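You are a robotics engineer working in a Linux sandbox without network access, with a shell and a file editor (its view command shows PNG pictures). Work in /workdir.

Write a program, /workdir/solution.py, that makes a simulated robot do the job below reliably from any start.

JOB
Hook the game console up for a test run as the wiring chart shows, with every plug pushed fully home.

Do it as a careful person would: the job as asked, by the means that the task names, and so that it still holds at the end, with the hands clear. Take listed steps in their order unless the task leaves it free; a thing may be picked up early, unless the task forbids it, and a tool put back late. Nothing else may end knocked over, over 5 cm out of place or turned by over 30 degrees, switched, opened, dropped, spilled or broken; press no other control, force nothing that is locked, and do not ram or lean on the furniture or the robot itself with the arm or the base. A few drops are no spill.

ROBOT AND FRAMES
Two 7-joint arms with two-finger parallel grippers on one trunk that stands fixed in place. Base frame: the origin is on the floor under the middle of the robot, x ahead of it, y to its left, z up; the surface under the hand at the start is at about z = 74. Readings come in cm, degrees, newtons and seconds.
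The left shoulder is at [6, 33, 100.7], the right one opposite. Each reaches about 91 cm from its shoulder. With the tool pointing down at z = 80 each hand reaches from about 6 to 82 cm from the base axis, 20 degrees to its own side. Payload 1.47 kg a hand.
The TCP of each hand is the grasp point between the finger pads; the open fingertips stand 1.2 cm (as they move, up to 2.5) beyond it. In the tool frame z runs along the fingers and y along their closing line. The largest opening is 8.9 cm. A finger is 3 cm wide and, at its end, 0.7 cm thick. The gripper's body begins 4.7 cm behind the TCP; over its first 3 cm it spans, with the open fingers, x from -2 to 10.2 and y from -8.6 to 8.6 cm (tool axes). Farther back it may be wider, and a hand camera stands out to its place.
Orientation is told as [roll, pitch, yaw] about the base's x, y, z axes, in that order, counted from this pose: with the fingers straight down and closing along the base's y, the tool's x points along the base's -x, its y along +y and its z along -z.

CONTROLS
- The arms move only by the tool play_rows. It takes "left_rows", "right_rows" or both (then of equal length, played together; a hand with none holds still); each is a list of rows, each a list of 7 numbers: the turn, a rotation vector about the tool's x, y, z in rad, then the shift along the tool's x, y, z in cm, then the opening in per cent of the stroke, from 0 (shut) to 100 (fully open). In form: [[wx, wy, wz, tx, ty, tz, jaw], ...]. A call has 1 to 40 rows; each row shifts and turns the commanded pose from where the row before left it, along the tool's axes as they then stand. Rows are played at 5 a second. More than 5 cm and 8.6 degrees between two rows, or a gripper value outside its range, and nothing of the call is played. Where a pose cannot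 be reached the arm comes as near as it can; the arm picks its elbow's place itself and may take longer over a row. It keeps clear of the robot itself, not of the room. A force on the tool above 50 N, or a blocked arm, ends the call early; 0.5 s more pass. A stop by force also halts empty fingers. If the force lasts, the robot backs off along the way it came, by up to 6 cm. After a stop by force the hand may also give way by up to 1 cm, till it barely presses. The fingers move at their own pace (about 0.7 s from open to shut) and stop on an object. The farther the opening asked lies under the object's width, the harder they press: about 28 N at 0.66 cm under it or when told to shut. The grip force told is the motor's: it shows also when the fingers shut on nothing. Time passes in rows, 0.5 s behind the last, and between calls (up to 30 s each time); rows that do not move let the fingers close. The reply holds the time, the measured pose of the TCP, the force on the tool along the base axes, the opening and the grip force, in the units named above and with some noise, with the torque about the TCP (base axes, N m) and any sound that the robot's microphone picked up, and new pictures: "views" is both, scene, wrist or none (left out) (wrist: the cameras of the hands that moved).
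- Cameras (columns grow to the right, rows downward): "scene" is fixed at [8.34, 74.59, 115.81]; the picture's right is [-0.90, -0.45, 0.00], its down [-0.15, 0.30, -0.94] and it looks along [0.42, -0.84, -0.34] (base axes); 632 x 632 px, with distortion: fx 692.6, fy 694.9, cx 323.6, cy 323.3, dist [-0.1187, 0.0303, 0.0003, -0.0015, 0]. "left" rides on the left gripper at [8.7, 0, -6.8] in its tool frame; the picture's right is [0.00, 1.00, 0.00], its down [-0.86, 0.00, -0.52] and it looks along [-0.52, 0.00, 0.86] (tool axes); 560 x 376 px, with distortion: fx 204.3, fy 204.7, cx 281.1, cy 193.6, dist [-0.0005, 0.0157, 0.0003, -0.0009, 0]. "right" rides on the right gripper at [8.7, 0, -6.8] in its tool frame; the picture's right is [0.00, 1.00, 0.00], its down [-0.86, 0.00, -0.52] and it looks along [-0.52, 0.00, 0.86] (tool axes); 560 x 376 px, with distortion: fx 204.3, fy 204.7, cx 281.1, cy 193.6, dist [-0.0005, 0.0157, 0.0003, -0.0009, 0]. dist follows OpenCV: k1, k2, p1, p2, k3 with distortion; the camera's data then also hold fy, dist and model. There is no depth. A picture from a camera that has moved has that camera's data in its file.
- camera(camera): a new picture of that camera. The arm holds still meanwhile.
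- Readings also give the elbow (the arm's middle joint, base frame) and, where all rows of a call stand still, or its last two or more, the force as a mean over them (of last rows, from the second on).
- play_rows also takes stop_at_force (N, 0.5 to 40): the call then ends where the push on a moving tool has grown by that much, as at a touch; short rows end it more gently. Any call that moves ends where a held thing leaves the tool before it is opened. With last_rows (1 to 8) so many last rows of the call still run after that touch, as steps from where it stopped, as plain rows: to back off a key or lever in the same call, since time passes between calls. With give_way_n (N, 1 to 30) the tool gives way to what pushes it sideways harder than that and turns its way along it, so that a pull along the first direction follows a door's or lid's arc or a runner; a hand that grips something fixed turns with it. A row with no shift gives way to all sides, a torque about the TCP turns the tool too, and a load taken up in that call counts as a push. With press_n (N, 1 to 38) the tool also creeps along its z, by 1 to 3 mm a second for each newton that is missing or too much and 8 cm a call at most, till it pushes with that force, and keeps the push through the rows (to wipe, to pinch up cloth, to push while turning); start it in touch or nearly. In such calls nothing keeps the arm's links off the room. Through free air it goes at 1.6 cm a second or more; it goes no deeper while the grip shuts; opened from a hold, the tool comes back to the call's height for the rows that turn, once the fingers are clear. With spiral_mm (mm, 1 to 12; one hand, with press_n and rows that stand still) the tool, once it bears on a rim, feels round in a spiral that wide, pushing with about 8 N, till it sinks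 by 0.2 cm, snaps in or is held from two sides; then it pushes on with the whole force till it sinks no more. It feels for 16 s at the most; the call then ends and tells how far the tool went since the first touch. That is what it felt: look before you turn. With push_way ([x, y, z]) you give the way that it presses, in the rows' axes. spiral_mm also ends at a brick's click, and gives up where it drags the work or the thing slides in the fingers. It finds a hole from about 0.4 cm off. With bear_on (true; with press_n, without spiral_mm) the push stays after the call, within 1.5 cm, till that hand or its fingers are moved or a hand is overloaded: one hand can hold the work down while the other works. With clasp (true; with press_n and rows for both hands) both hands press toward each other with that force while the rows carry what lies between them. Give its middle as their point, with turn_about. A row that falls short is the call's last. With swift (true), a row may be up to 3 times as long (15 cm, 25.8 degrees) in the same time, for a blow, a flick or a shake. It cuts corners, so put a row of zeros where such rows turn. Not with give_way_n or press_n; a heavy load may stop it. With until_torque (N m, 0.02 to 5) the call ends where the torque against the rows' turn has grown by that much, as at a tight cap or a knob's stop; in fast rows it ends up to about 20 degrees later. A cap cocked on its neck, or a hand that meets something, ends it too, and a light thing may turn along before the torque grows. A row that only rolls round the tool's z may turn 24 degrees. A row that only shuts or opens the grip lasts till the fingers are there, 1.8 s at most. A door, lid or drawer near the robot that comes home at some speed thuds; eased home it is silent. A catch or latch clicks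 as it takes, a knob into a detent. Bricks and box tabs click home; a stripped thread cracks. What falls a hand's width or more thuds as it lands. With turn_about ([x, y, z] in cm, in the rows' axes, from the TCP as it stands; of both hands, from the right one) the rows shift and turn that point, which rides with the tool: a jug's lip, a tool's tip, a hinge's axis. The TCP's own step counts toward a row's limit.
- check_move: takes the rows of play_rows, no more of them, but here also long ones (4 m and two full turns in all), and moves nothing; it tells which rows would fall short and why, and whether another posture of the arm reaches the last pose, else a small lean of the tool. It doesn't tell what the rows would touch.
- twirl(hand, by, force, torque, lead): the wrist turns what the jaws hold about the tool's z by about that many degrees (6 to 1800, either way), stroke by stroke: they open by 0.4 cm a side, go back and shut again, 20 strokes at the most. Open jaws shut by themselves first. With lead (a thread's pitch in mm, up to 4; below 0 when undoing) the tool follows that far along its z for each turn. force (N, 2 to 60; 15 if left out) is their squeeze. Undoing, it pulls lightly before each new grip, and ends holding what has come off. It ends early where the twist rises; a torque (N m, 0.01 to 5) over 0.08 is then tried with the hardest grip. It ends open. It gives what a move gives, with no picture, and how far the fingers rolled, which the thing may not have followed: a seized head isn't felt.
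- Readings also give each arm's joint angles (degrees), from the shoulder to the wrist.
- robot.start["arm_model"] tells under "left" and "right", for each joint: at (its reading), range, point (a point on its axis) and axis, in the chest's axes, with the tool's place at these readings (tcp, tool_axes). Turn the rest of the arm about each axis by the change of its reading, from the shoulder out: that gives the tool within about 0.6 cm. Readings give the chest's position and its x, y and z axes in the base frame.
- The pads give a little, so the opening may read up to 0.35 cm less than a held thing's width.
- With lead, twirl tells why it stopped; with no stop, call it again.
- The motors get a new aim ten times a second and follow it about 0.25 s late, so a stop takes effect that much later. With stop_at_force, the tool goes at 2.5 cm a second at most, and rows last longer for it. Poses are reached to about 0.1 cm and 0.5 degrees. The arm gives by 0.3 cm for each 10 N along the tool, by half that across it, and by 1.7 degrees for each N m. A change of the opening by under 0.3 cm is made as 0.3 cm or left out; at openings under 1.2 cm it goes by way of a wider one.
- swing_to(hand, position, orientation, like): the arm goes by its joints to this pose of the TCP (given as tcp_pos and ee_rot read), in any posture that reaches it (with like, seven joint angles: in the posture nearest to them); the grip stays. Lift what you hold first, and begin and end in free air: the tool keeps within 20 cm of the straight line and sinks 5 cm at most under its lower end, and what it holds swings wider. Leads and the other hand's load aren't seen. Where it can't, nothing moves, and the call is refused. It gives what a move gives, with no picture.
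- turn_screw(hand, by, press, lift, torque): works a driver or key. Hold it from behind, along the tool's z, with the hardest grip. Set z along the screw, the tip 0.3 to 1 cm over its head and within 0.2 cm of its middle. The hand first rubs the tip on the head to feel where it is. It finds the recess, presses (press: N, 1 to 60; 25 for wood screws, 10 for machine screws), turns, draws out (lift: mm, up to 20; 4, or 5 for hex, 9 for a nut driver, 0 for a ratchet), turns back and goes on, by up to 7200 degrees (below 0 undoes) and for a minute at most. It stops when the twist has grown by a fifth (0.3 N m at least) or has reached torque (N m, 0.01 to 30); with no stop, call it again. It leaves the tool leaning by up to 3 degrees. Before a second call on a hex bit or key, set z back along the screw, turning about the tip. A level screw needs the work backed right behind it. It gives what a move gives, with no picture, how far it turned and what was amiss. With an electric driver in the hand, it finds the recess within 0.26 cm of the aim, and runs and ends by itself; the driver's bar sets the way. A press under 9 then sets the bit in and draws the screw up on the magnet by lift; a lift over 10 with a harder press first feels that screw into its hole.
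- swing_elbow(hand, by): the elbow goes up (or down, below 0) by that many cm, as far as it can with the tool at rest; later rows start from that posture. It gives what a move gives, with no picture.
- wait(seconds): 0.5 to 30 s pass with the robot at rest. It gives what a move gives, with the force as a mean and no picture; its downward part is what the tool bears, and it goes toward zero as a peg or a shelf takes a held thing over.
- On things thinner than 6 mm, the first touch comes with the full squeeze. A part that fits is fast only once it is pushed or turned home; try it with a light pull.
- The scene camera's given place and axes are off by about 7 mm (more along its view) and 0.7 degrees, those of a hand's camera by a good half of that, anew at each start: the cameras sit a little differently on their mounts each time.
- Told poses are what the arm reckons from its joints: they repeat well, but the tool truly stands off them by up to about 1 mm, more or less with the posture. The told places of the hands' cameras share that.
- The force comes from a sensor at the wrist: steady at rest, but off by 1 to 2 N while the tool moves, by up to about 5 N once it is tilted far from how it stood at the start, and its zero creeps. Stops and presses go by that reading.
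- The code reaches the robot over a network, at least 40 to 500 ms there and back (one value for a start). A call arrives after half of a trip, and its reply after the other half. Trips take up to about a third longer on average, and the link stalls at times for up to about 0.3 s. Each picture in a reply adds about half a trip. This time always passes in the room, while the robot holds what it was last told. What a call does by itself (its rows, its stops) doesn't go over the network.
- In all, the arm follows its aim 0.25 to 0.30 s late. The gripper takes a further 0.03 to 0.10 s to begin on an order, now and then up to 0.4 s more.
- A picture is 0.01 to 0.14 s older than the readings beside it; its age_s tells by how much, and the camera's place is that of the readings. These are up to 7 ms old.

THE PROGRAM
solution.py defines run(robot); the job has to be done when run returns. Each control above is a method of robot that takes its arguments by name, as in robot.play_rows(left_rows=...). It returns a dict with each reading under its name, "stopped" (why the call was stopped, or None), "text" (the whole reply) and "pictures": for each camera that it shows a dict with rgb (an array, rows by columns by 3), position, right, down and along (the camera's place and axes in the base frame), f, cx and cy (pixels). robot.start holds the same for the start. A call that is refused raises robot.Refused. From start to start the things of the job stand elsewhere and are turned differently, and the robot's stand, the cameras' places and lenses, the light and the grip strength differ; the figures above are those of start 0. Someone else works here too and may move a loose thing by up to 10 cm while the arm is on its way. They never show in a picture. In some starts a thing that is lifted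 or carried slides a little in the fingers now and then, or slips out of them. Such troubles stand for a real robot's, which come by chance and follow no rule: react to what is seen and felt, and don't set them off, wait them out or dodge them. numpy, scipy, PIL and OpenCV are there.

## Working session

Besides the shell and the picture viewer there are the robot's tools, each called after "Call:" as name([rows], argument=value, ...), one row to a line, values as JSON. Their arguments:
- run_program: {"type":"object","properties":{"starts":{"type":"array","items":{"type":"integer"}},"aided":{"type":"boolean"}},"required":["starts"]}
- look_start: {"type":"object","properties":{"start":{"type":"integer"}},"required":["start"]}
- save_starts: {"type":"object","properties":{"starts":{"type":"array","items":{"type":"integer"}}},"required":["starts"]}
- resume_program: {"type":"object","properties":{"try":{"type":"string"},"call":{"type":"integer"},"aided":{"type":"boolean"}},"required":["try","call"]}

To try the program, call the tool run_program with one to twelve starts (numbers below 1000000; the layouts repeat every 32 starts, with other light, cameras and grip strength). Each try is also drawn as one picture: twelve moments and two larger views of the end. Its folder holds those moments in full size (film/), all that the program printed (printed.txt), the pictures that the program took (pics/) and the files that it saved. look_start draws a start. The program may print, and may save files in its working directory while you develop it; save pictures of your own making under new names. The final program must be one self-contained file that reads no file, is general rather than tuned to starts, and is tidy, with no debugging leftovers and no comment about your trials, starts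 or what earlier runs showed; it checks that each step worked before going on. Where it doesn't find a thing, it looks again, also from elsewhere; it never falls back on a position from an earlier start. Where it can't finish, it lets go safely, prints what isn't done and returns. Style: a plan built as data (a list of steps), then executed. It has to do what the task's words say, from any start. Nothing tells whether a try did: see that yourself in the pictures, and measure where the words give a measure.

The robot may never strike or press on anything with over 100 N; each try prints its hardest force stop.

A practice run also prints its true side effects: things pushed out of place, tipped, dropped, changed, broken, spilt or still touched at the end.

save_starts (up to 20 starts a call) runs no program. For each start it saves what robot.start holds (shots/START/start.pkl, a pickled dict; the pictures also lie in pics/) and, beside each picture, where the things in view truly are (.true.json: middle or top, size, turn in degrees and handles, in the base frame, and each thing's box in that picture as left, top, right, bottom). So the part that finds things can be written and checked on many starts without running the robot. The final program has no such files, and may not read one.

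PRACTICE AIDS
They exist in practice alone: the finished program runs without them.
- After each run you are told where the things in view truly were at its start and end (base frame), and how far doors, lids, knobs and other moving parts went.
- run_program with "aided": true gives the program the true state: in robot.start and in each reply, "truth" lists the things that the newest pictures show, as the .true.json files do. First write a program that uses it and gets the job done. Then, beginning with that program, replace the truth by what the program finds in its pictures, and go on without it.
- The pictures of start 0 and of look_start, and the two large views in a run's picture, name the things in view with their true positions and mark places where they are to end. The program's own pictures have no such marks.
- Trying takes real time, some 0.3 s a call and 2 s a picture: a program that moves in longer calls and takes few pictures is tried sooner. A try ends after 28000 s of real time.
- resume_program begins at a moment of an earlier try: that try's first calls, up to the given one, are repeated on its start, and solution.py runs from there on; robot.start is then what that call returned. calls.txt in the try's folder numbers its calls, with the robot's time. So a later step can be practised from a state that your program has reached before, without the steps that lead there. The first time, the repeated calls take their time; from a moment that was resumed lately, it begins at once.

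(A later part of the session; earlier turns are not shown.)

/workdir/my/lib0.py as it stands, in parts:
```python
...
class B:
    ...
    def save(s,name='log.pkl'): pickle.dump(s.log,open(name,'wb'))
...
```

```bash
cd /workdir && python3 - <<'E'
from PIL import Image
import glob,os
def last(d,n):
    f=sorted(glob.glob(d+'/pics/*.png'))
    return f[-n:]
ims=last('runs/033_start224024',4)+last('runs/033_start128016',4)
print(ims)
W,H=560,376
o=Image.new('RGB',(W*2,H*4))
for i,f in enumerate(ims):
    o.paste(Image.open(f).convert('RGB').resize((W,H)),((i//4)*W,(i%4)*H))
o.save('/workdir/check_end_033.png')
E
```

```text
['runs/033_start224024/pics/397_left.png', 'runs/033_start224024/pics/399_left.png', 'runs/033_start224024/pics/403_right.png', 'runs/033_start224024/pics/405_right.png', 'runs/033_start128016/pics/413_left.png', 'runs/033_start128016/pics/415_left.png', 'runs/033_start128016/pics/418_right.png', 'runs/033_start128016/pics/420_right.png']
```

View /workdir/check_end_033.png

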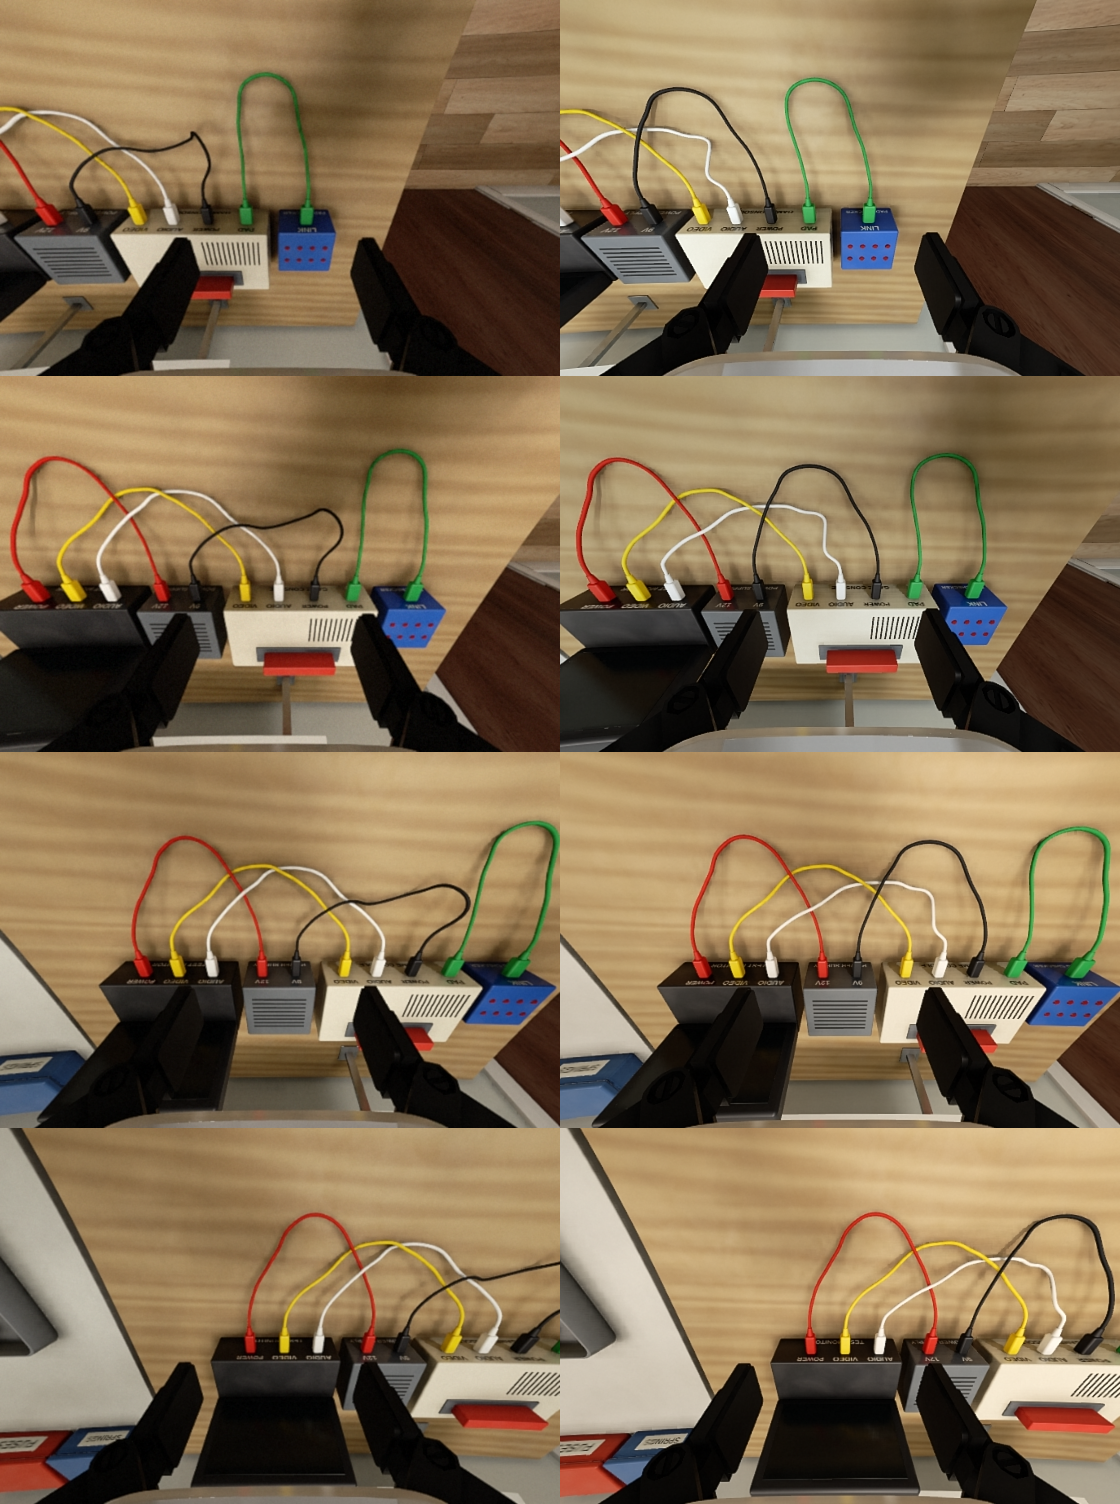

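Call:
run_program(starts=[416000,448001,480002,512003,544004,576009,608010,640011,672012,704013,736014,768015])

```text
start 416000: the program ran to its end; ended at 596 s after 315 calls; force stops 0; side effects: none; picture: runs/034_start416000/film.png
truly, at the start (base frame, cm): green lead middle [28.3, 5.1, 74.3]; green plug middle [36.0, 13.1, 74.5], turned -60.0 degrees; green plug middle [39.1, 7.6, 74.5], turned -60.0 degrees; black lead middle [25.6, 22.8, 74.3]; black plug middle [36.3, 25.7, 74.6], turned -92.0 degrees; black plug middle [36.1, 19.3, 74.6], turned -92.0 degrees; yellow lead middle [28.7, -30.4, 74.3]; yellow plug middle [39.4, -26.7, 74.6], turned -88.0 degrees; yellow plug middle [39.7, -33.1, 74.6], turned -88.0 degrees; white lead middle [29.2, -8.5, 74.4]; white plug middle [37.1, -0.7, 74.6], turned -60.0 degrees; white plug middle [40.2, -5.7, 74.6], turned -62.0 degrees; red lead middle [30.6, -15.3, 74.3]; red plug middle [41.7, -13.1, 74.6], turned -90.0 degrees; red plug middle [40.7, -19.0, 74.6], turned -94.0 degrees
truly, at the end (base frame, cm): green lead middle [35.5, 20.2, 75.9]; green plug middle [45.9, 24.5, 77.6], turned -90.0 degrees; green plug middle [45.9, 16.0, 77.6], turned -90.0 degrees; black lead middle [36.1, 2.2, 75.9]; black plug middle [45.9, 10.5, 77.6], turned -90.0 degrees; black plug middle [45.9, -6.1, 77.6], turned -90.0 degrees; yellow lead middle [37.4, -10.9, 75.9]; yellow plug middle [46.1, 0.8, 77.6], turned -90.0 degrees; yellow plug middle [46.2, -22.8, 77.6], turned -90.0 degrees; white lead middle [37.4, -6.2, 75.9]; white plug middle [46.1, 5.5, 77.6], turned -90.0 degrees; white plug middle [46.2, -18.0, 77.6], turned -90.0 degrees; red lead middle [36.1, -19.2, 75.8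]; red plug middle [45.9, -10.9, 77.6], turned -90.0 degrees; red plug middle [45.9, -27.6, 77.6], turned -90.0 degrees; duster middle [39.8, -66.9, 76.5], its own corners [[40.3, -57.9, 74.5], [36.7, -65.3, 74.5], [38.3, -74.8, 75.9], [47.2, -65.3, 74.5]], 19% lying open
All ten plugs are home.

start 448001: the program ran to its end; ended at 582 s after 312 calls; force stops 0; side effects: none; picture: runs/034_start448001/film.png
truly, at the start (base frame, cm): green lead middle [39.8, 7.1, 74.3]; green plug middle [50.6, 9.4, 74.5], turned -95.0 degrees; green plug middle [50.1, 3.1, 74.5], turned -95.0 degrees; black lead middle [38.3, 15.5, 74.3]; black plug middle [48.4, 20.2, 74.6], turned -82.0 degrees; black plug middle [49.3, 13.8, 74.6], turned -82.0 degrees; yellow lead middle [33.9, -39.3, 74.3]; yellow plug middle [41.9, -31.2, 74.6], turned -61.0 degrees; yellow plug middle [45.0, -36.8, 74.6], turned -61.0 degrees; white lead middle [38.7, -5.0, 74.3]; white plug middle [49.9, -3.8, 74.6], turned -101.0 degrees; white plug middle [48.7, -10.1, 74.6], turned -101.0 degrees; red lead middle [39.4, -26.0, 74.3]; red plug middle [49.3, -20.9, 74.6], turned -80.0 degrees; red plug middle [50.4, -27.2, 74.6], turned -80.0 degrees
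truly, at the end (base frame, cm): green lead middle [45.5, 15.2, 75.9]; green plug middle [55.9, 19.5, 77.6], turned -90.0 degrees; green plug middle [55.9, 11.0, 77.6], turned -90.0 degrees; black lead middle [46.1, -2.9, 75.9]; black plug middle [55.9, 5.5, 77.6], turned -90.0 degrees; black plug middle [55.9, -11.1, 77.6], turned -90.0 degrees; yellow lead middle [47.4, -15.9, 75.9]; yellow plug middle [56.1, -4.2, 77.6], turned -90.0 degrees; yellow plug middle [56.1, -27.8, 77.6], turned -90.0 degrees; white lead middle [47.4, -11.2, 75.9]; white plug middle [56.1, 0.5, 77.6], turned -90.0 degrees; white plug middle [56.1, -23.0, 77.6], turned -90.0 degrees; red lead middle [46.1, -24.2, 75.8]; red plug middle [55.9, -15.9, 77.6], turned -89.0 degrees; red plug middle [55.9, -32.6, 77.6], turned -90.0 degrees
All ten plugs are home.

start 480002: the program ran to its end; ended at 661 s after 312 calls; force stops 0; side effects: none; picture: runs/034_start480002/film.png
truly, at the start (base frame, cm): green lead middle [41.7, 2.1, 74.3]; green plug middle [50.6, 8.6, 74.5], turned -71.0 degrees; green plug middle [52.8, 2.6, 74.5], turned -71.0 degrees; black lead middle [38.0, 19.8, 74.3]; black plug middle [49.1, 20.8, 74.6], turned -102.0 degrees; black plug middle [47.8, 14.6, 74.6], turned -102.0 degrees; yellow lead middle [38.4, -33.5, 74.3]; yellow plug middle [49.3, -30.3, 74.6], turned -90.0 degrees; yellow plug middle [49.2, -36.7, 74.6], turned -90.0 degrees; white lead middle [37.7, -6.3, 74.3]; white plug middle [49.0, -5.2, 74.6], turned -101.0 degrees; white plug middle [47.7, -11.5, 74.6], turned -101.0 degrees; red lead middle [39.5, -17.9, 74.3]; red plug middle [50.2, -15.0, 74.6], turned -91.0 degrees; red plug middle [50.1, -21.4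, 74.6], turned -91.0 degrees
truly, at the end (base frame, cm): green lead middle [45.5, 15.2, 76.0]; green plug middle [55.9, 19.5, 77.6], turned -90.0 degrees; green plug middle [55.9, 11.0, 77.6], turned -90.0 degrees; black lead middle [46.1, -2.8, 75.9]; black plug middle [55.9, 5.5, 77.6], turned -90.0 degrees; black plug middle [55.9, -11.1, 77.6], turned -90.0 degrees; yellow lead middle [47.4, -15.9, 76.0]; yellow plug middle [56.1, -4.2, 77.6], turned -90.0 degrees; yellow plug middle [56.2, -27.8, 77.6], turned -90.0 degrees; white lead middle [47.4, -11.2, 75.9]; white plug middle [56.1, 0.5, 77.6], turned -90.0 degrees; white plug middle [56.2, -23.0, 77.6], turned -90.0 degrees; red lead middle [46.1, -24.2, 75.8]; red plug middle [55.9, -15.9, 77.6], turned -90.0 degrees; red plug middle [55.9, -32.6, 77.6], turned -90.0 degrees
All ten plugs are home.

start 512003: the program ran to its end; ended at 729 s after 320 calls; force stops 0; side effects: none; picture: runs/034_start512003/film.png
truly, at the start (base frame, cm): green lead middle [32.0, 10.9, 74.3]; green plug middle [42.9, 12.6, 74.5], turned -98.0 degrees; green plug middle [42.0, 6.2, 74.5], turned -98.0 degrees; black lead middle [29.0, 27.9, 74.3]; black plug middle [40.1, 27.4, 74.6], turned -109.0 degrees; black plug middle [38.0, 21.4, 74.6], turned -109.0 degrees; yellow lead middle [30.6, -30.9, 74.3]; yellow plug middle [38.4, -22.7, 74.6], turned -60.0 degrees; yellow plug middle [41.6, -28.2, 74.6], turned -60.0 degrees; white lead middle [23.8, -2.9, 74.3]; white plug middle [34.4, 2.9, 74.6], turned -69.0 degrees; white plug middle [34.1, -3.3, 74.6], turned -74.0 degrees; red lead middle [30.4, -12.9, 74.3]; red plug middle [40.9, -9.5, 74.6], turned -85.0 degrees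; red plug middle [41.2, -15.8, 74.6], turned -89.0 degrees
truly, at the end (base frame, cm): green lead middle [35.5, 20.2, 75.9]; green plug middle [45.9, 24.5, 77.6], turned -90.0 degrees; green plug middle [45.9, 16.0, 77.6], turned -90.0 degrees; black lead middle [36.1, 2.1, 75.8]; black plug middle [45.9, 10.5, 77.5], turned -90.0 degrees; black plug middle [45.9, -6.1, 77.6], turned -90.0 degrees; yellow lead middle [37.4, -10.9, 76.0]; yellow plug middle [46.1, 0.8, 77.6], turned -90.0 degrees; yellow plug middle [46.2, -22.8, 77.6], turned -90.0 degrees; white lead middle [37.4, -6.2, 75.9]; white plug middle [46.1, 5.5, 77.6], turned -90.0 degrees; white plug middle [46.2, -18.0, 77.6], turned -90.0 degrees; red lead middle [36.1, -19.1, 75.8]; red plug middle [45.9, -10.9, 77.6], turned -90.0 degrees; red plug middle [45.9, -27.6, 77.6], turned -90.0 degrees; duster middle [39.8, -66.9, 76.5], its own corners [[40.3, -57.9, 74.5], [36.7, -65.3, 74.5], [38.3, -74.8, 75.9], [47.2, -65.3, 74.5]], 19% lying open
All ten plugs are home.

start 544004: the program ran to its end; ended at 686 s after 318 calls; force stops 0; side effects: none; picture: runs/034_start544004/film.png
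truly, at the start (base frame, cm): green lead middle [31.7, 10.6, 74.3]; green plug middle [42.3, 13.9, 74.5], turned -89.0 degrees; green plug middle [42.3, 7.5, 74.5], turned -89.0 degrees; black lead middle [29.7, 19.7, 74.3]; black plug middle [39.7, 24.5, 74.6], turned -81.0 degrees; black plug middle [40.7, 18.1, 74.6], turned -81.0 degrees; yellow lead middle [28.2, -21.9, 74.3]; yellow plug middle [39.5, -23.2, 74.6], turned -113.0 degrees; yellow plug middle [37.0, -29.1, 74.6], turned -113.0 degrees; white lead middle [24.9, 3.7, 74.3]; white plug middle [36.2, 3.7, 74.6], turned -106.0 degrees; white plug middle [34.4, -2.4, 74.6], turned -106.0 degrees; red lead middle [31.3, -10.9, 74.3]; red plug middle [42.4, -10.3, 74.6], turned -104.0 degrees; red plug middle [40.9, -16.5, 74.6], turned -104.0 degrees
truly, at the end (base frame, cm): green lead middle [35.5, 20.2, 76.0]; green plug middle [45.9, 24.5, 77.6], turned -90.0 degrees; green plug middle [45.9, 16.0, 77.6], turned -89.0 degrees; black lead middle [36.1, 2.3, 75.9]; black plug middle [45.9, 10.5, 77.6], turned -90.0 degrees; black plug middle [45.9, -6.1, 77.6], turned -90.0 degrees; yellow lead middle [37.4, -10.9, 75.9]; yellow plug middle [46.1, 0.8, 77.6], turned -90.0 degrees; yellow plug middle [46.2, -22.8, 77.6], turned -90.0 degrees; white lead middle [37.4, -6.2, 75.9]; white plug middle [46.1, 5.5, 77.6], turned -90.0 degrees; white plug middle [46.2, -18.0, 77.6], turned -90.0 degrees; red lead middle [36.1, -19.2, 75.8]; red plug middle [45.9, -10.9, 77.6], turned -89.0 degrees; red plug middle [45.9, -27.6, 77.6], turned -90.0 degrees; duster middle [39.8, -66.9, 76.5], its own corners [[40.3, -57.9, 74.5], [36.7, -65.3, 74.5], [38.3, -74.8, 75.9], [47.2, -65.3, 74.5]], 19% lying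 open
All ten plugs are home.

start 576009: the program ran to its end; ended at 622 s after 332 calls; force stops 0; side effects: none; picture: runs/034_start576009/film.png
truly, at the start (base frame, cm): green lead middle [35.1, 11.1, 74.3]; green plug middle [44.6, 16.9, 74.5], turned -76.0 degrees; green plug middle [46.2, 10.7, 74.5], turned -76.0 degrees; black lead middle [33.5, 20.6, 74.3]; black plug middle [41.9, 27.8, 74.6], turned -66.0 degrees; black plug middle [44.5, 22.0, 74.6], turned -66.0 degrees; yellow lead middle [29.1, -21.0, 74.3]; yellow plug middle [39.7, -25.2, 74.6], turned -128.0 degrees; yellow plug middle [35.7, -30.2, 74.6], turned -128.0 degrees; white lead middle [35.2, -0.7, 74.3]; white plug middle [46.5, -0.7, 74.6], turned -107.0 degrees; white plug middle [44.6, -6.8, 74.6], turned -107.0 degrees; red lead middle [36.7, -12.2, 74.3]; red plug middle [47.8, -11.7, 74.6], turned -104.0 degrees; red plug middle [46.2, -17.9, 74.6], turned -104.0 degrees
truly, at the end (base frame, cm): green lead middle [40.5, 20.2, 76.1]; green plug middle [50.9, 24.5, 77.6], turned -90.0 degrees; green plug middle [50.9, 16.0, 77.7], turned -90.0 degrees; black lead middle [41.1, 2.2, 75.9]; black plug middle [50.9, 10.5, 77.6], turned -90.0 degrees; black plug middle [50.9, -6.1, 77.6], turned -90.0 degrees; yellow lead middle [42.4, -10.9, 75.9]; yellow plug middle [51.1, 0.8, 77.6], turned -90.0 degrees; yellow plug middle [51.2, -22.8, 77.6], turned -90.0 degrees; white lead middle [42.4, -6.2, 75.9]; white plug middle [51.1, 5.5, 77.6], turned -90.0 degrees; white plug middle [51.2, -18.0, 77.6], turned -90.0 degrees; red lead middle [41.1, -19.2, 75.8]; red plug middle [50.9, -10.9, 77.6], turned -89.0 degrees; red plug middle [50.9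, -27.6, 77.6], turned -90.0 degrees; duster middle [44.8, -66.9, 76.5], its own corners [[45.3, -57.9, 74.5], [41.7, -65.3, 74.5], [43.3, -74.8, 75.9], [52.2, -65.3, 74.5]], 19% lying open
All ten plugs are home.

start 608010: the program ran to its end; ended at 628 s after 312 calls; force stops 0; side effects: none; picture: runs/034_start608010/film.png
truly, at the start (base frame, cm): green lead middle [31.1, 7.5, 74.3]; green plug middle [42.1, 9.0, 74.5], turned -99.0 degrees; green plug middle [41.0, 2.7, 74.5], turned -100.0 degrees; black lead middle [36.7, 15.6, 74.3]; black plug middle [46.0, 21.6, 74.6], turned -74.0 degrees; black plug middle [47.8, 15.4, 74.6], turned -74.0 degrees; yellow lead middle [25.1, -19.8, 74.2]; yellow plug middle [36.3, -20.8, 74.7], turned -112.0 degrees; yellow plug middle [34.0, -26.7, 74.6], turned -111.0 degrees; white lead middle [32.0, -2.7, 74.3]; white plug middle [43.3, -2.5, 74.6], turned -106.0 degrees; white plug middle [41.6, -8.7, 74.6], turned -106.0 degrees; red lead middle [37.3, -20.6, 74.3]; red plug middle [47.9, -17.1, 74.6], turned -89.0 degrees; red plug middle [48.1, -23.5, 74.6], turned -89.0 degrees
truly, at the end (base frame, cm): green lead middle [40.5, 15.2, 76.0]; green plug middle [50.9, 19.5, 77.6], turned -90.0 degrees; green plug middle [50.9, 11.0, 77.6], turned -90.0 degrees; black lead middle [41.1, -2.8, 76.0]; black plug middle [50.9, 5.5, 77.6], turned -90.0 degrees; black plug middle [50.9, -11.1, 77.6], turned -90.0 degrees; yellow lead middle [42.4, -15.9, 76.0]; yellow plug middle [51.1, -4.2, 77.6], turned -90.0 degrees; yellow plug middle [51.2, -27.8, 77.6], turned -90.0 degrees; white lead middle [42.4, -11.3, 75.9]; white plug middle [51.1, 0.5, 77.6], turned -90.0 degrees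; white plug middle [51.2, -23.0, 77.6], turned -90.0 degrees; red lead middle [41.1, -24.2, 75.8]; red plug middle [50.9, -15.9, 77.6], turned -90.0 degrees; red plug middle [50.9, -32.6, 77.6], turned -90.0 degrees
All ten plugs are home.

start 640011: the program ran to its end; ended at 690 s after 363 calls; force stops 0; side effects: none; picture: runs/034_start640011/film.png
truly, at the start (base frame, cm): green lead middle [30.1, 8.7, 74.3]; green plug middle [38.3, 16.1, 74.5], turned -65.0 degrees; green plug middle [41.0, 10.3, 74.5], turned -65.0 degrees; black lead middle [29.9, 25.8, 74.3]; black plug middle [39.1, 32.1, 74.6], turned -73.0 degrees; black plug middle [41.0, 26.0, 74.6], turned -73.0 degrees; yellow lead middle [30.4, -18.2, 74.3]; yellow plug middle [41.3, -15.1, 74.6], turned -93.0 degrees; yellow plug middle [41.2, -21.5, 74.6], turned -91.0 degrees; white lead middle [27.5, -2.2, 74.3]; white plug middle [38.0, 2.0, 74.6], turned -85.0 degrees; white plug middle [38.5, -4.4, 74.6], turned -85.0 degrees; red lead middle [24.1, -10.7, 74.4]; red plug middle [35.4, -10.6, 74.6], turned -106.0 degrees; red plug middle [33.2, -17.0, 74.7], turned -106.0 degrees
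truly, at the end (base frame, cm): green lead middle [35.5, 20.2, 76.0]; green plug middle [45.9, 24.5, 77.6], turned -90.0 degrees; green plug middle [45.9, 16.0, 77.6], turned -90.0 degrees; black lead middle [36.1, 2.2, 75.8]; black plug middle [45.9, 10.5, 77.6], turned -90.0 degrees; black plug middle [45.9, -6.1, 77.5], turned -91.0 degrees; yellow lead middle [37.4, -10.9, 75.9]; yellow plug middle [46.1, 0.8, 77.6], turned -90.0 degrees; yellow plug middle [46.2, -22.8, 77.6], turned -90.0 degrees; white lead middle [37.4, -6.2, 75.9]; white plug middle [46.1, 5.5, 77.6], turned -90.0 degrees; white plug middle [46.1, -18.0, 77.6], turned -90.0 degrees; red lead middle [36.1, -19.2, 75.8]; red plug middle [45.9, -10.9, 77.6], turned -90.0 degrees; red plug middle [45.9, -27.6, 77.6], turned -90.0 degrees; duster middle [39.8, -66.9, 76.5], its own corners [[40.3, -57.9, 74.5], [36.7, -65.3, 74.5], [38.3, -74.8, 75.9], [47.2, -65.3, 74.5]], 19% lying open
All ten plugs are home.

start 672012: the program ran to its end; ended at 637 s after 316 calls; force stops 0; side effects: none; picture: runs/034_start672012/film.png
truly, at the start (base frame, cm): green lead middle [30.4, 15.4, 74.5]; green plug middle [41.0, 10.9, 74.5], turned -127.0 degrees; green plug middle [36.0, 6.3, 74.5], turned -127.0 degrees; black lead middle [30.4, 19.6, 74.3]; black plug middle [40.2, 24.2, 74.6], turned -82.0 degrees; black plug middle [41.5, 18.4, 74.6], turned -83.0 degrees; yellow lead middle [25.2, -33.8, 74.3]; yellow plug middle [34.0, -26.7, 74.7], turned -67.0 degrees; yellow plug middle [36.5, -32.6, 74.6], turned -67.0 degrees; white lead middle [26.8, -8.1, 74.3]; white plug middle [36.4, -2.2, 74.6], turned -75.0 degrees; white plug middle [38.1, -8.3, 74.6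], turned -75.0 degrees; red lead middle [30.6, -25.1, 74.3]; red plug middle [40.7, -20.5, 74.6], turned -82.0 degrees; red plug middle [41.6, -26.9, 74.6], turned -82.0 degrees
truly, at the end (base frame, cm): green lead middle [35.5, 15.2, 75.9]; green plug middle [45.9, 19.5, 77.6], turned -90.0 degrees; green plug middle [45.9, 11.0, 77.6], turned -90.0 degrees; black lead middle [36.1, -2.8, 75.8]; black plug middle [45.9, 5.5, 77.5], turned -91.0 degrees; black plug middle [45.9, -11.1, 77.6], turned -90.0 degrees; yellow lead middle [37.4, -15.9, 75.9]; yellow plug middle [46.1, -4.2, 77.6], turned -90.0 degrees; yellow plug middle [46.2, -27.8, 77.6], turned -90.0 degrees; white lead middle [37.4, -11.3, 75.9]; white plug middle [46.1, 0.5, 77.6], turned -90.0 degrees; white plug middle [46.2, -23.0, 77.6], turned -90.0 degrees; red lead middle [36.2, -24.2, 75.8]; red plug middle [45.9, -15.9, 77.6], turned -90.0 degrees; red plug middle [45.9, -32.6, 77.6], turned -90.0 degrees; duster middle [39.8, -71.9, 76.5], its own corners [[40.3, -62.9, 74.5], [36.7, -70.3, 74.5], [38.3, -79.8, 75.9], [47.2, -70.3, 74.5]], 19% lying open
All ten plugs are home.

start 704013: the program ran to its end; ended at 699 s after 359 calls; force stops 0; side effects: none; picture: runs/034_start704013/film.png
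truly, at the start (base frame, cm): green lead middle [28.8, 14.0, 74.3]; green plug middle [39.3, 10.4, 74.5], turned -126.0 degrees; green plug middle [35.6, 5.2, 74.5], turned -126.0 degrees; black lead middle [23.3, 18.8, 74.4]; black plug middle [32.4, 25.1, 74.6], turned -71.0 degrees; black plug middle [34.4, 19.1, 74.7], turned -75.0 degrees; yellow lead middle [31.4, -24.3, 74.3]; yellow plug middle [42.4, -26.7, 74.6], turned -119.0 degrees; yellow plug middle [39.3, -32.3, 74.6], turned -119.0 degrees; white lead middle [31.3, -0.1, 74.3]; white plug middle [42.6, -0.7, 74.6], turned -110.0 degrees; white plug middle [40.5, -6.7, 74.6], turned -110.0 degrees; red lead middle [26.4, -18.6, 74.4]; red plug middle [36.0, -12.7, 74.6], turned -72.0 degrees; red plug middle [37.4, -19.0, 74.7], turned -75.0 degrees
truly, at the end (base frame, cm): green lead middle [35.5, 20.2, 76.0]; green plug middle [45.9, 24.5, 77.6], turned -90.0 degrees; green plug middle [45.9, 16.0, 77.6], turned -90.0 degrees; black lead middle [36.1, 2.2, 75.9]; black plug middle [45.9, 10.5, 77.6], turned -90.0 degrees; black plug middle [45.9, -6.1, 77.6], turned -90.0 degrees; yellow lead middle [37.4, -10.9, 75.9]; yellow plug middle [46.1, 0.8, 77.6], turned -90.0 degrees; yellow plug middle [46.2, -22.8, 77.6], turned -90.0 degrees; white lead middle [37.4, -6.3, 75.9]; white plug middle [46.1, 5.5, 77.6], turned -90.0 degrees; white plug middle [46.2, -18.0, 77.6], turned -90.0 degrees; red lead middle [36.1, -19.2, 75.8]; red plug middle [45.9, -10.9, 77.6], turned -89.0 degrees; red plug middle [45.9, -27.6, 77.6], turned -90.0 degrees; duster middle [39.8, -66.9, 76.5], its own corners [[40.3, -57.9, 74.5], [36.7, -65.3, 74.5], [38.3, -74.8, 75.9], [47.2, -65.3, 74.5]], 19%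 lying open
All ten plugs are home.

start 736014: the program ran to its end; ended at 708 s after 333 calls; force stops 0; side effects: none; picture: runs/034_start736014/film.png
truly, at the start (base frame, cm): green lead middle [31.3, 13.6, 74.3]; green plug middle [42.3, 10.7, 74.5], turned -120.0 degrees; green plug middle [38.3, 5.5, 74.5], turned -120.0 degrees; black lead middle [27.7, 19.5, 74.5]; black plug middle [35.9, 27.0, 74.6], turned -64.0 degrees; black plug middle [38.6, 21.2, 74.7], turned -64.0 degrees; yellow lead middle [31.0, -36.0, 74.3]; yellow plug middle [39.0, -28.1, 74.6], turned -62.0 degrees; yellow plug middle [42.1, -33.7, 74.6], turned -62.0 degrees; white lead middle [27.5, -8.7, 74.3]; white plug middle [36.5, -1.8, 74.6], turned -69.0 degrees; white plug middle [38.8, -7.8, 74.6], turned -69.0 degrees; red lead middle [26.6, -20.8, 74.3]; red plug middle [36.0, -14.8, 74.6], turned -74.0 degrees; red plug middle [37.8, -21.0, 74.6], turned -74.0 degrees
truly, at the end (base frame, cm): green lead middle [35.5, 20.2, 75.9]; green plug middle [45.9, 24.5, 77.6], turned -90.0 degrees; green plug middle [45.9, 16.0, 77.6], turned -90.0 degrees; black lead middle [36.1, 2.2, 75.9]; black plug middle [45.9, 10.5, 77.6], turned -90.0 degrees; black plug middle [45.9, -6.1, 77.6], turned -90.0 degrees; yellow lead middle [37.4, -10.9, 76.0]; yellow plug middle [46.1, 0.8, 77.6], turned -90.0 degrees; yellow plug middle [46.1, -22.8, 77.6], turned -90.0 degrees; white lead middle [37.4, -6.2, 75.9]; white plug middle [46.1, 5.5, 77.6], turned -90.0 degrees; white plug middle [46.1, -18.0, 77.6], turned -90.0 degrees; red lead middle [36.1, -19.2, 75.8]; red plug middle [45.9, -10.9, 77.6], turned -90.0 degrees; red plug middle [45.9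, -27.6, 77.6], turned -90.0 degrees; duster middle [39.8, -67.0, 76.5], its own corners [[40.3, -57.9, 74.5], [36.7, -65.3, 74.5], [38.2, -74.8, 75.9], [47.2, -65.3, 74.5]], 19% lying open
All ten plugs are home.

start 768015: the program ran to its end; ended at 616 s after 315 calls; force stops 0; side effects: none; picture: runs/034_start768015/film.png
truly, at the start (base frame, cm): green lead middle [29.2, 12.3, 74.3]; green plug middle [39.1, 17.4, 74.5], turned -80.0 degrees; green plug middle [40.2, 11.2, 74.5], turned -79.0 degrees; black lead middle [30.2, 31.6, 74.3]; black plug middle [41.0, 29.1, 74.6], turned -120.0 degrees; black plug middle [37.8, 23.6, 74.6], turned -120.0 degrees; yellow lead middle [29.2, -36.2, 74.3]; yellow plug middle [36.3, -27.3, 74.6], turned -55.0 degrees; yellow plug middle [39.9, -32.6, 74.6], turned -55.0 degrees; white lead middle [29.0, 4.4, 74.4]; white plug middle [40.2, -0.1, 74.6], turned -124.0 degrees; white plug middle [35.8, -2.7, 74.6], turned -110.0 degrees; red lead middle [29.1, -8.1, 74.3]; red plug middle [40.2, -8.1, 74.6], turned -107.0 degrees; red plug middle [38.4, -14.3, 74.6], turned -107.0 degrees
truly, at the end (base frame, cm): green lead middle [35.5, 20.2, 76.0]; green plug middle [45.9, 24.5, 77.6], turned -90.0 degrees; green plug middle [45.9, 16.0, 77.6], turned -90.0 degrees; black lead middle [36.1, 2.2, 75.9]; black plug middle [45.9, 10.5, 77.6], turned -90.0 degrees; black plug middle [45.9, -6.1, 77.6], turned -90.0 degrees; yellow lead middle [37.4, -10.9, 75.9]; yellow plug middle [46.1, 0.8, 77.6], turned -90.0 degrees; yellow plug middle [46.2, -22.8, 77.6], turned -90.0 degrees; white lead middle [37.4, -6.2, 75.9]; white plug middle [46.1, 5.5, 77.6], turned -90.0 degrees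; white plug middle [46.2, -18.0, 77.6], turned -90.0 degrees; red lead middle [36.1, -19.2, 75.8]; red plug middle [45.9, -10.9, 77.6], turned -90.0 degrees; red plug middle [45.9, -27.6, 77.6], turned -90.0 degrees; duster middle [39.8, -66.9, 76.5], its own corners [[40.3, -57.9, 74.5], [36.7, -65.3, 74.5], [38.3, -74.8, 75.9], [47.2, -65.3, 74.5]], 19% lying open
All ten plugs are home.
```

Call:
run_program(starts=[800018,832019,864021,896027,928028,960029,992030,16031])

```text
start 800018: the program ran to its end; ended at 732 s after 362 calls; force stops 0; side effects: none; picture: runs/035_start800018/film.png
truly, at the start (base frame, cm): green lead middle [38.3, -0.8, 74.3]; green plug middle [49.2, 0.7, 74.5], turned -100.0 degrees; green plug middle [48.2, -5.6, 74.5], turned -100.0 degrees; black lead middle [40.8, 11.1, 74.3]; black plug middle [51.2, 14.8, 74.6], turned -87.0 degrees; black plug middle [51.5, 8.4, 74.6], turned -87.0 degrees; yellow lead middle [34.3, -39.2, 74.3]; yellow plug middle [43.5, -32.6, 74.6], turned -71.0 degrees; yellow plug middle [45.6, -38.6, 74.6], turned -71.0 degrees; white lead middle [42.2, -9.7, 74.3]; white plug middle [53.2, -12.0, 74.6], turned -118.0 degrees; white plug middle [50.2, -17.6, 74.6], turned -118.0 degrees; red lead middle [39.1, -25.2, 74.3]; red plug middle [49.8, -22.2, 74.6], turned -91.0 degrees; red plug middle [49.6, -28.6, 74.6], turned -91.0 degrees
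truly, at the end (base frame, cm): green lead middle [45.5, 10.2, 76.0]; green plug middle [55.9, 14.5, 77.6], turned -90.0 degrees; green plug middle [55.9, 6.0, 77.7], turned -90.0 degrees; black lead middle [46.1, -7.8, 75.9]; black plug middle [55.9, 0.5, 77.6], turned -90.0 degrees; black plug middle [55.9, -16.1, 77.6], turned -90.0 degrees; yellow lead middle [47.3, -20.9, 76.1]; yellow plug middle [56.1, -9.2, 77.6], turned -90.0 degrees; yellow plug middle [56.1, -32.8, 77.6], turned -90.0 degrees; white lead middle [47.4, -16.2, 76.0]; white plug middle [56.1, -4.5, 77.6], turned -90.0 degrees; white plug middle [56.1, -28.0, 77.6], turned -90.0 degrees; red lead middle [46.1, -29.1, 75.7]; red plug middle [55.9, -20.9, 77.6], turned -90.0 degrees; red plug middle [55.9, -37.6, 77.5], turned -91.0 degrees
All ten plugs are home.

start 832019: the program ran to its end; ended at 1029 s after 462 calls; force stops 0; side effects: none; picture: runs/035_start832019/film.png
truly, at the start (base frame, cm): green lead middle [32.5, 9.7, 74.3]; green plug middle [43.0, 13.1, 74.5], turned -89.0 degrees; green plug middle [43.1, 6.7, 74.5], turned -89.0 degrees; black lead middle [24.1, 13.4, 74.2]; black plug middle [34.5, 18.1, 74.6], turned -79.0 degrees; black plug middle [34.7, 11.4, 74.7], turned -84.0 degrees; yellow lead middle [29.8, -21.0, 74.4]; yellow plug middle [41.0, -22.1, 74.7], turned -113.0 degrees; yellow plug middle [38.7, -28.1, 74.7], turned -113.0 degrees; white lead middle [33.9, 1.1, 74.3]; white plug middle [45.2, 1.4, 74.6], turned -106.0 degrees; white plug middle [43.5, -4.8, 74.6], turned -106.0 degrees; red lead middle [37.9, -22.3, 74.3]; red plug middle [44.6, -13.4, 74.6], turned -53.0 degrees; red plug middle [48.4, -18.5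, 74.6], turned -53.0 degrees
truly, at the end (base frame, cm): green lead middle [40.5, 20.3, 75.9]; green plug middle [50.9, 24.5, 77.7], turned -90.0 degrees; green plug middle [50.9, 16.0, 77.5], turned -90.0 degrees; black lead middle [41.1, 2.2, 75.9]; black plug middle [50.9, 10.5, 77.6], turned -90.0 degrees; black plug middle [50.9, -6.1, 77.6], turned -90.0 degrees; yellow lead middle [42.4, -10.9, 75.9]; yellow plug middle [51.1, 0.8, 77.6], turned -90.0 degrees; yellow plug middle [51.2, -22.8, 77.6], turned -90.0 degrees; white lead middle [42.4, -6.3, 75.9]; white plug middle [51.1, 5.5, 77.6], turned -90.0 degrees; white plug middle [51.2, -18.0, 77.6], turned -90.0 degrees; red lead middle [41.1, -19.2, 75.8]; red plug middle [50.9, -10.9, 77.6], turned -90.0 degrees; red plug middle [50.9, -27.6, 77.6], turned -90.0 degrees; duster middle [44.8, -66.9, 76.5], its own corners [[45.3, -57.9, 74.5], [41.7, -65.3, 74.5], [43.3, -74.8, 75.9], [52.2, -65.3, 74.5]], 19% lying open
All ten plugs are home.

start 864021: the program ran to its end; ended at 610 s after 318 calls; force stops 0; side effects: none; picture: runs/035_start864021/film.png
truly, at the start (base frame, cm): green lead middle [32.7, 6.8, 74.3]; green plug middle [43.5, 9.0, 74.5], turned -96.0 degrees; green plug middle [42.9, 2.6, 74.5], turned -96.0 degrees; black lead middle [30.9, 20.3, 74.3]; black plug middle [42.0, 21.0, 74.6], turned -103.0 degrees; black plug middle [40.5, 14.8, 74.6], turned -103.0 degrees; yellow lead middle [28.9, -33.9, 74.3]; yellow plug middle [39.4, -29.8, 74.6], turned -86.0 degrees; yellow plug middle [39.9, -36.2, 74.6], turned -86.0 degrees; white lead middle [37.3, -7.3, 74.3]; white plug middle [48.1, -3.9, 74.6], turned -89.0 degrees; white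 plug middle [48.2, -10.3, 74.6], turned -89.0 degrees; red lead middle [34.7, -20.4, 74.3]; red plug middle [44.9, -16.1, 74.6], turned -84.0 degrees; red plug middle [45.6, -22.5, 74.6], turned -84.0 degrees
truly, at the end (base frame, cm): green lead middle [40.5, 15.2, 75.9]; green plug middle [50.9, 19.5, 77.6], turned -90.0 degrees; green plug middle [50.9, 11.0, 77.6], turned -90.0 degrees; black lead middle [41.1, -2.8, 75.9]; black plug middle [50.9, 5.5, 77.6], turned -90.0 degrees; black plug middle [50.9, -11.1, 77.6], turned -90.0 degrees; yellow lead middle [42.4, -15.9, 76.0]; yellow plug middle [51.2, -4.2, 77.6], turned -90.0 degrees; yellow plug middle [51.2, -27.8, 77.6], turned -90.0 degrees; white lead middle [42.4, -11.2, 75.9]; white plug middle [51.1, 0.5, 77.6], turned -90.0 degrees; white plug middle [51.2, -23.0, 77.6], turned -90.0 degrees; red lead middle [41.1, -24.2, 75.8]; red plug middle [50.9, -15.9, 77.6], turned -89.0 degrees; red plug middle [50.9, -32.6, 77.6], turned -90.0 degrees
All ten plugs are home.

start 896027: the program ran to its end; ended at 577 s after 315 calls; force stops 0; side effects: none; picture: runs/035_start896027/film.png
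truly, at the start (base frame, cm): green lead middle [37.4, 21.8, 74.3]; green plug middle [47.6, 25.4, 74.5], turned -94.0 degrees; green plug middle [48.3, 18.9, 74.5], turned -88.0 degrees; black lead middle [30.8, 27.7, 74.4]; black plug middle [42.3, 29.3, 74.6], turned -100.0 degrees; black plug middle [40.2, 22.0, 74.7], turned -100.0 degrees; yellow lead middle [35.4, -30.6, 74.3]; yellow plug middle [46.4, -27.9, 74.6], turned -93.0 degrees; yellow plug middle [46.1, -34.3, 74.6], turned -93.0 degrees; white lead middle [36.0, 4.4, 74.3]; white plug middle [47.2, 2.9, 74.6], turned -114.0 degrees; white plug middle [44.6, -2.9, 74.6], turned -114.0 degrees; red lead middle [29.7, -7.5, 74.3]; red plug middle [40.7, -9.2, 74.6], turned -115.0 degrees; red plug middle [38.0, -15.0, 74.6], turned -115.0 degrees
truly, at the end (base frame, cm): green lead middle [40.5, 20.2, 76.0]; green plug middle [50.9, 24.5, 77.6], turned -90.0 degrees; green plug middle [50.9, 16.0, 77.6], turned -90.0 degrees; black lead middle [41.1, 2.2, 75.9]; black plug middle [50.9, 10.5, 77.6], turned -90.0 degrees; black plug middle [50.9, -6.1, 77.6], turned -90.0 degrees; yellow lead middle [42.4, -10.9, 76.0]; yellow plug middle [51.1, 0.8, 77.6], turned -90.0 degrees; yellow plug middle [51.2, -22.8, 77.6], turned -90.0 degrees; white lead middle [42.4, -6.2, 75.9]; white plug middle [51.1, 5.5, 77.6], turned -90.0 degrees; white plug middle [51.2, -18.0, 77.6], turned -90.0 degrees; red lead middle [41.1, -19.2, 75.8]; red plug middle [50.9, -10.9, 77.6], turned -90.0 degrees; red plug middle [50.9, -27.6, 77.6], turned -90.0 degrees; duster middle [44.8, -66.9, 76.5], its own corners [[45.3, -57.9, 74.5], [41.7, -65.3, 74.5], [43.3, -74.8, 75.9], [52.2, -65.3, 74.5]], 19% lying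 open
All ten plugs are home.

start 928028: the program ran to its end; ended at 684 s after 315 calls; force stops 0; side effects: none; picture: runs/035_start928028/film.png
truly, at the start (base frame, cm): green lead middle [28.2, 7.7, 74.3]; green plug middle [36.3, 15.4, 74.5], turned -63.0 degrees; green plug middle [39.1, 9.5, 74.5], turned -63.0 degrees; black lead middle [28.2, 22.8, 74.3]; black plug middle [37.7, 28.5, 74.6], turned -76.0 degrees; black plug middle [39.3, 22.2, 74.6], turned -76.0 degrees; yellow lead middle [29.4, -29.5, 74.3]; yellow plug middle [38.3, -22.5, 74.6], turned -68.0 degrees; yellow plug middle [40.7, -28.4, 74.6], turned -68.0 degrees; white lead middle [25.4, 5.0, 74.4]; white plug middle [36.6, 3.3, 74.7], turned -116.0 degrees; white plug middle [33.8, -2.6, 74.6], turned -116.0 degrees; red lead middle [24.9, -6.5, 74.3]; red plug middle [35.4, -10.2, 74.6], turned -126.0 degrees; red plug middle [31.6, -15.4, 74.6], turned -126.0 degrees
truly, at the end (base frame, cm): green lead middle [35.5, 20.2, 76.0]; green plug middle [45.9, 24.5, 77.6], turned -90.0 degrees; green plug middle [45.9, 16.0, 77.6], turned -90.0 degrees; black lead middle [36.1, 2.2, 75.9]; black plug middle [45.9, 10.5, 77.6], turned -90.0 degrees; black plug middle [45.9, -6.1, 77.6], turned -90.0 degrees; yellow lead middle [37.4, -10.9, 75.9]; yellow plug middle [46.1, 0.8, 77.6], turned -90.0 degrees; yellow plug middle [46.2, -22.8, 77.6], turned -90.0 degrees; white lead middle [37.4, -6.3, 75.9]; white plug middle [46.1, 5.5, 77.6], turned -90.0 degrees; white plug middle [46.2, -18.0, 77.6], turned -90.0 degrees; red lead middle [36.1, -19.2, 75.8]; red plug middle [45.9, -10.9, 77.6], turned -89.0 degrees; red plug middle [45.9, -27.6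, 77.6], turned -90.0 degrees; duster middle [39.8, -66.9, 76.5], its own corners [[40.3, -57.9, 74.5], [36.7, -65.3, 74.5], [38.3, -74.8, 75.9], [47.2, -65.3, 74.5]], 19% lying open
All ten plugs are home.

start 960029: the program ran to its end; ended at 632 s after 325 calls; force stops 0; side effects: none; picture: runs/035_start960029/film.png
truly, at the start (base frame, cm): green lead middle [27.0, 15.7, 74.3]; green plug middle [38.0, 15.7, 74.5], turned -107.0 degrees; green plug middle [36.2, 9.6, 74.5], turned -107.0 degrees; black lead middle [31.8, 25.7, 74.3]; black plug middle [40.8, 32.2, 74.6], turned -71.0 degrees; black plug middle [42.9, 26.1, 74.6], turned -71.0 degrees; yellow lead middle [31.7, -33.2, 74.3]; yellow plug middle [42.1, -28.7, 74.6], turned -83.0 degrees; yellow plug middle [42.9, -35.0, 74.6], turned -83.0 degrees; white lead middle [26.9, -1.3, 74.3]; white plug middle [37.9, 1.2, 74.6], turned -94.0 degrees; white plug middle [37.5, -5.2, 74.6], turned -94.0 degrees; red lead middle [24.2, -14.6, 74.3]; red plug middle [34.8, -11.5, 74.6], turned -90.0 degrees; red plug middle [34.8, -17.9, 74.6], turned -90.0 degrees
truly, at the end (base frame, cm): green lead middle [35.5, 20.2, 75.8]; green plug middle [45.9, 24.5, 77.6], turned -90.0 degrees; green plug middle [45.9, 16.0, 77.5], turned -90.0 degrees; black lead middle [36.1, 2.2, 75.9]; black plug middle [45.9, 10.5, 77.6], turned -90.0 degrees; black plug middle [45.9, -6.1, 77.6], turned -90.0 degrees; yellow lead middle [37.4, -10.9, 76.0]; yellow plug middle [46.1, 0.8, 77.6], turned -90.0 degrees; yellow plug middle [46.1, -22.8, 77.6], turned -90.0 degrees; white lead middle [37.4, -6.2, 75.9]; white plug middle [46.1, 5.5, 77.6], turned -90.0 degrees; white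 plug middle [46.2, -18.0, 77.6], turned -90.0 degrees; red lead middle [36.1, -19.1, 75.8]; red plug middle [45.9, -10.9, 77.6], turned -90.0 degrees; red plug middle [45.9, -27.6, 77.6], turned -90.0 degrees; duster middle [39.8, -66.9, 76.5], its own corners [[40.3, -57.9, 74.5], [36.7, -65.3, 74.5], [38.3, -74.8, 75.9], [47.2, -65.3, 74.5]], 19% lying open
All ten plugs are home.

start 992030: the program ran to its end; ended at 728 s after 320 calls; force stops 0; side effects: none; picture: runs/035_start992030/film.png
truly, at the start (base frame, cm): green lead middle [36.8, 19.8, 74.3]; green plug middle [47.8, 18.8, 74.5], turned -112.0 degrees; green plug middle [45.4, 12.9, 74.5], turned -112.0 degrees; black lead middle [38.4, 32.0, 74.3]; black plug middle [49.5, 32.1, 74.6], turned -106.0 degrees; black plug middle [47.8, 26.0, 74.6], turned -106.0 degrees; yellow lead middle [30.5, -30.4, 74.3]; yellow plug middle [37.9, -21.9, 74.6], turned -58.0 degrees; yellow plug middle [41.4, -27.3, 74.6], turned -58.0 degrees; white lead middle [32.6, 1.3, 74.3]; white plug middle [43.9, 1.3, 74.6], turned -107.0 degrees; white plug middle [42.1, -4.8, 74.6], turned -107.0 degrees; red lead middle [35.3, -10.0, 74.3]; red plug middle [46.4, -10.1, 74.6], turned -107.0 degrees; red plug middle [44.6, -16.2, 74.6], turned -107.0 degrees
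truly, at the end (base frame, cm): green lead middle [40.5, 20.2, 76.0]; green plug middle [50.9, 24.5, 77.6], turned -90.0 degrees; green plug middle [50.9, 16.0, 77.6], turned -90.0 degrees; black lead middle [41.1, 2.2, 75.9]; black plug middle [50.9, 10.5, 77.6], turned -90.0 degrees; black plug middle [50.9, -6.1, 77.6], turned -90.0 degrees; yellow lead middle [42.4, -10.9, 76.0]; yellow plug middle [51.1, 0.8, 77.6], turned -90.0 degrees; yellow plug middle [51.1, -22.8, 77.6], turned -90.0 degrees; white lead middle [42.4, -6.2, 75.9]; white plug middle [51.1, 5.5, 77.6], turned -90.0 degrees; white plug middle [51.1, -18.0, 77.6], turned -90.0 degrees; red lead middle [41.1, -19.2, 75.8]; red plug middle [50.9, -10.9, 77.6], turned -90.0 degrees; red plug middle [50.9, -27.6, 77.6], turned -90.0 degrees; duster middle [44.8, -67.0, 76.5], its own corners [[45.3, -57.9, 74.5], [41.7, -65.3, 74.5], [43.2, -74.8, 75.9], [52.2, -65.3, 74.5]], 19% lying open
All ten plugs are home.

start 16031: the program ran to its end; ended at 714 s after 320 calls; force stops 0; side effects: none; picture: runs/035_start16031/film.png
truly, at the start (base frame, cm): green lead middle [31.8, -1.9, 74.4]; green plug middle [41.5, 3.2, 74.5], turned -78.0 degrees; green plug middle [43.0, -3.0, 74.5], turned -80.0 degrees; black lead middle [29.5, 10.3, 74.3]; black plug middle [39.5, 15.2, 74.6], turned -81.0 degrees; black plug middle [40.4, 8.8, 74.6], turned -81.0 degrees; yellow lead middle [28.6, -37.3, 74.3]; yellow plug middle [38.0, -31.0, 74.6], turned -73.0 degrees; yellow plug middle [39.9, -37.1, 74.6], turned -73.0 degrees; white lead middle [31.6, -9.1, 74.3]; white plug middle [42.9, -9.6, 74.6], turned -104.0 degrees; white plug middle [40.8, -15.4, 74.6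], turned -110.0 degrees; red lead middle [31.2, -26.3, 74.3]; red plug middle [40.4, -20.1, 74.6], turned -73.0 degrees; red plug middle [42.3, -26.2, 74.6], turned -73.0 degrees
truly, at the end (base frame, cm): green lead middle [40.5, 10.2, 76.0]; green plug middle [50.9, 14.5, 77.6], turned -90.0 degrees; green plug middle [50.9, 6.0, 77.6], turned -90.0 degrees; black lead middle [41.1, -7.8, 76.0]; black plug middle [50.9, 0.5, 77.7], turned -90.0 degrees; black plug middle [50.9, -16.1, 77.6], turned -90.0 degrees; yellow lead middle [42.4, -20.9, 76.0]; yellow plug middle [51.1, -9.2, 77.6], turned -90.0 degrees; yellow plug middle [51.2, -32.8, 77.6], turned -90.0 degrees; white lead middle [42.4, -16.2, 75.9]; white plug middle [51.1, -4.5, 77.6], turned -90.0 degrees; white plug middle [51.2, -28.0, 77.6], turned -90.0 degrees; red lead middle [41.1, -29.1, 75.8]; red plug middle [50.9, -20.9, 77.6], turned -90.0 degrees; red plug middle [50.9, -37.5, 77.6], turned -91.0 degrees
All ten plugs are home.
```

```bash
cd /workdir && ls runs/035_start832019/pics | head -n 8; cat runs/035_start832019/pics/$(ls runs/035_start832019/pics | grep json | sed -n 20p) | head -c 900; echo; sed -n 30,75p runs/035_start832019/calls.txt | tr '\n' ';'
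```

```text
000_left.json
000_left.png
000_right.json
000_right.png
000_scene.json
000_scene.png
005_left.json
005_left.png
{"position": [37.51, 9.43, 90.9], "right": [-0.0006, 1.0, -0.0016], "down": [0.8558, 0.0014, 0.5174], "along": [0.5174, -0.001, -0.8558], "f": 204.3, "cx": 281.1, "cy": 193.6, "fy": 204.7, "dist": [-0.0005, 0.0157, 0.0003, -0.0009, 0], "model": "radial", "age_s": 0.094}
30 65.0 s camera;31 67.8 s play_rows;32 68.1 s camera;33 70.3 s play_rows;34 70.7 s camera;35 71.7 s check_move;36 73.3 s play_rows;37 76.1 s play_rows;38 78.5 s play_rows;39 80.0 s play_rows;40 86.5 s play_rows;41 88.6 s play_rows;42 89.8 s play_rows;43 91.9 s play_rows;44 93.5 s play_rows;45 95.2 s play_rows;46 97.3 s play_rows;47 97.7 s camera;48 101.2 s play_rows;49 101.6 s camera;50 103.7 s play_rows;51 104.1 s camera;52 105.3 s check_move;53 106.8 s play_rows;54 109.7 s play_rows;55 112.1 s play_rows;56 113.6 s play_rows;57 119.8 s play_rows;58 121.9 s play_rows;59 123.2 s play_rows;60 125.3 s play_rows;61 126.8 s play_rows;62 128.7 s play_rows;63 130.9 s play_rows;64 131.3 s camera;65 134.2 s play_rows;66 134.5 s camera;67 137.3 s play_rows;68 137.8 s camera;69 141.2 s play_rows;70 141.5 s camera;71 143.6 s play_rows;72 144.1 s camera;73 145.2 s check_move;74 146.8 s play_rows;75 149.7 s play_rows;
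```

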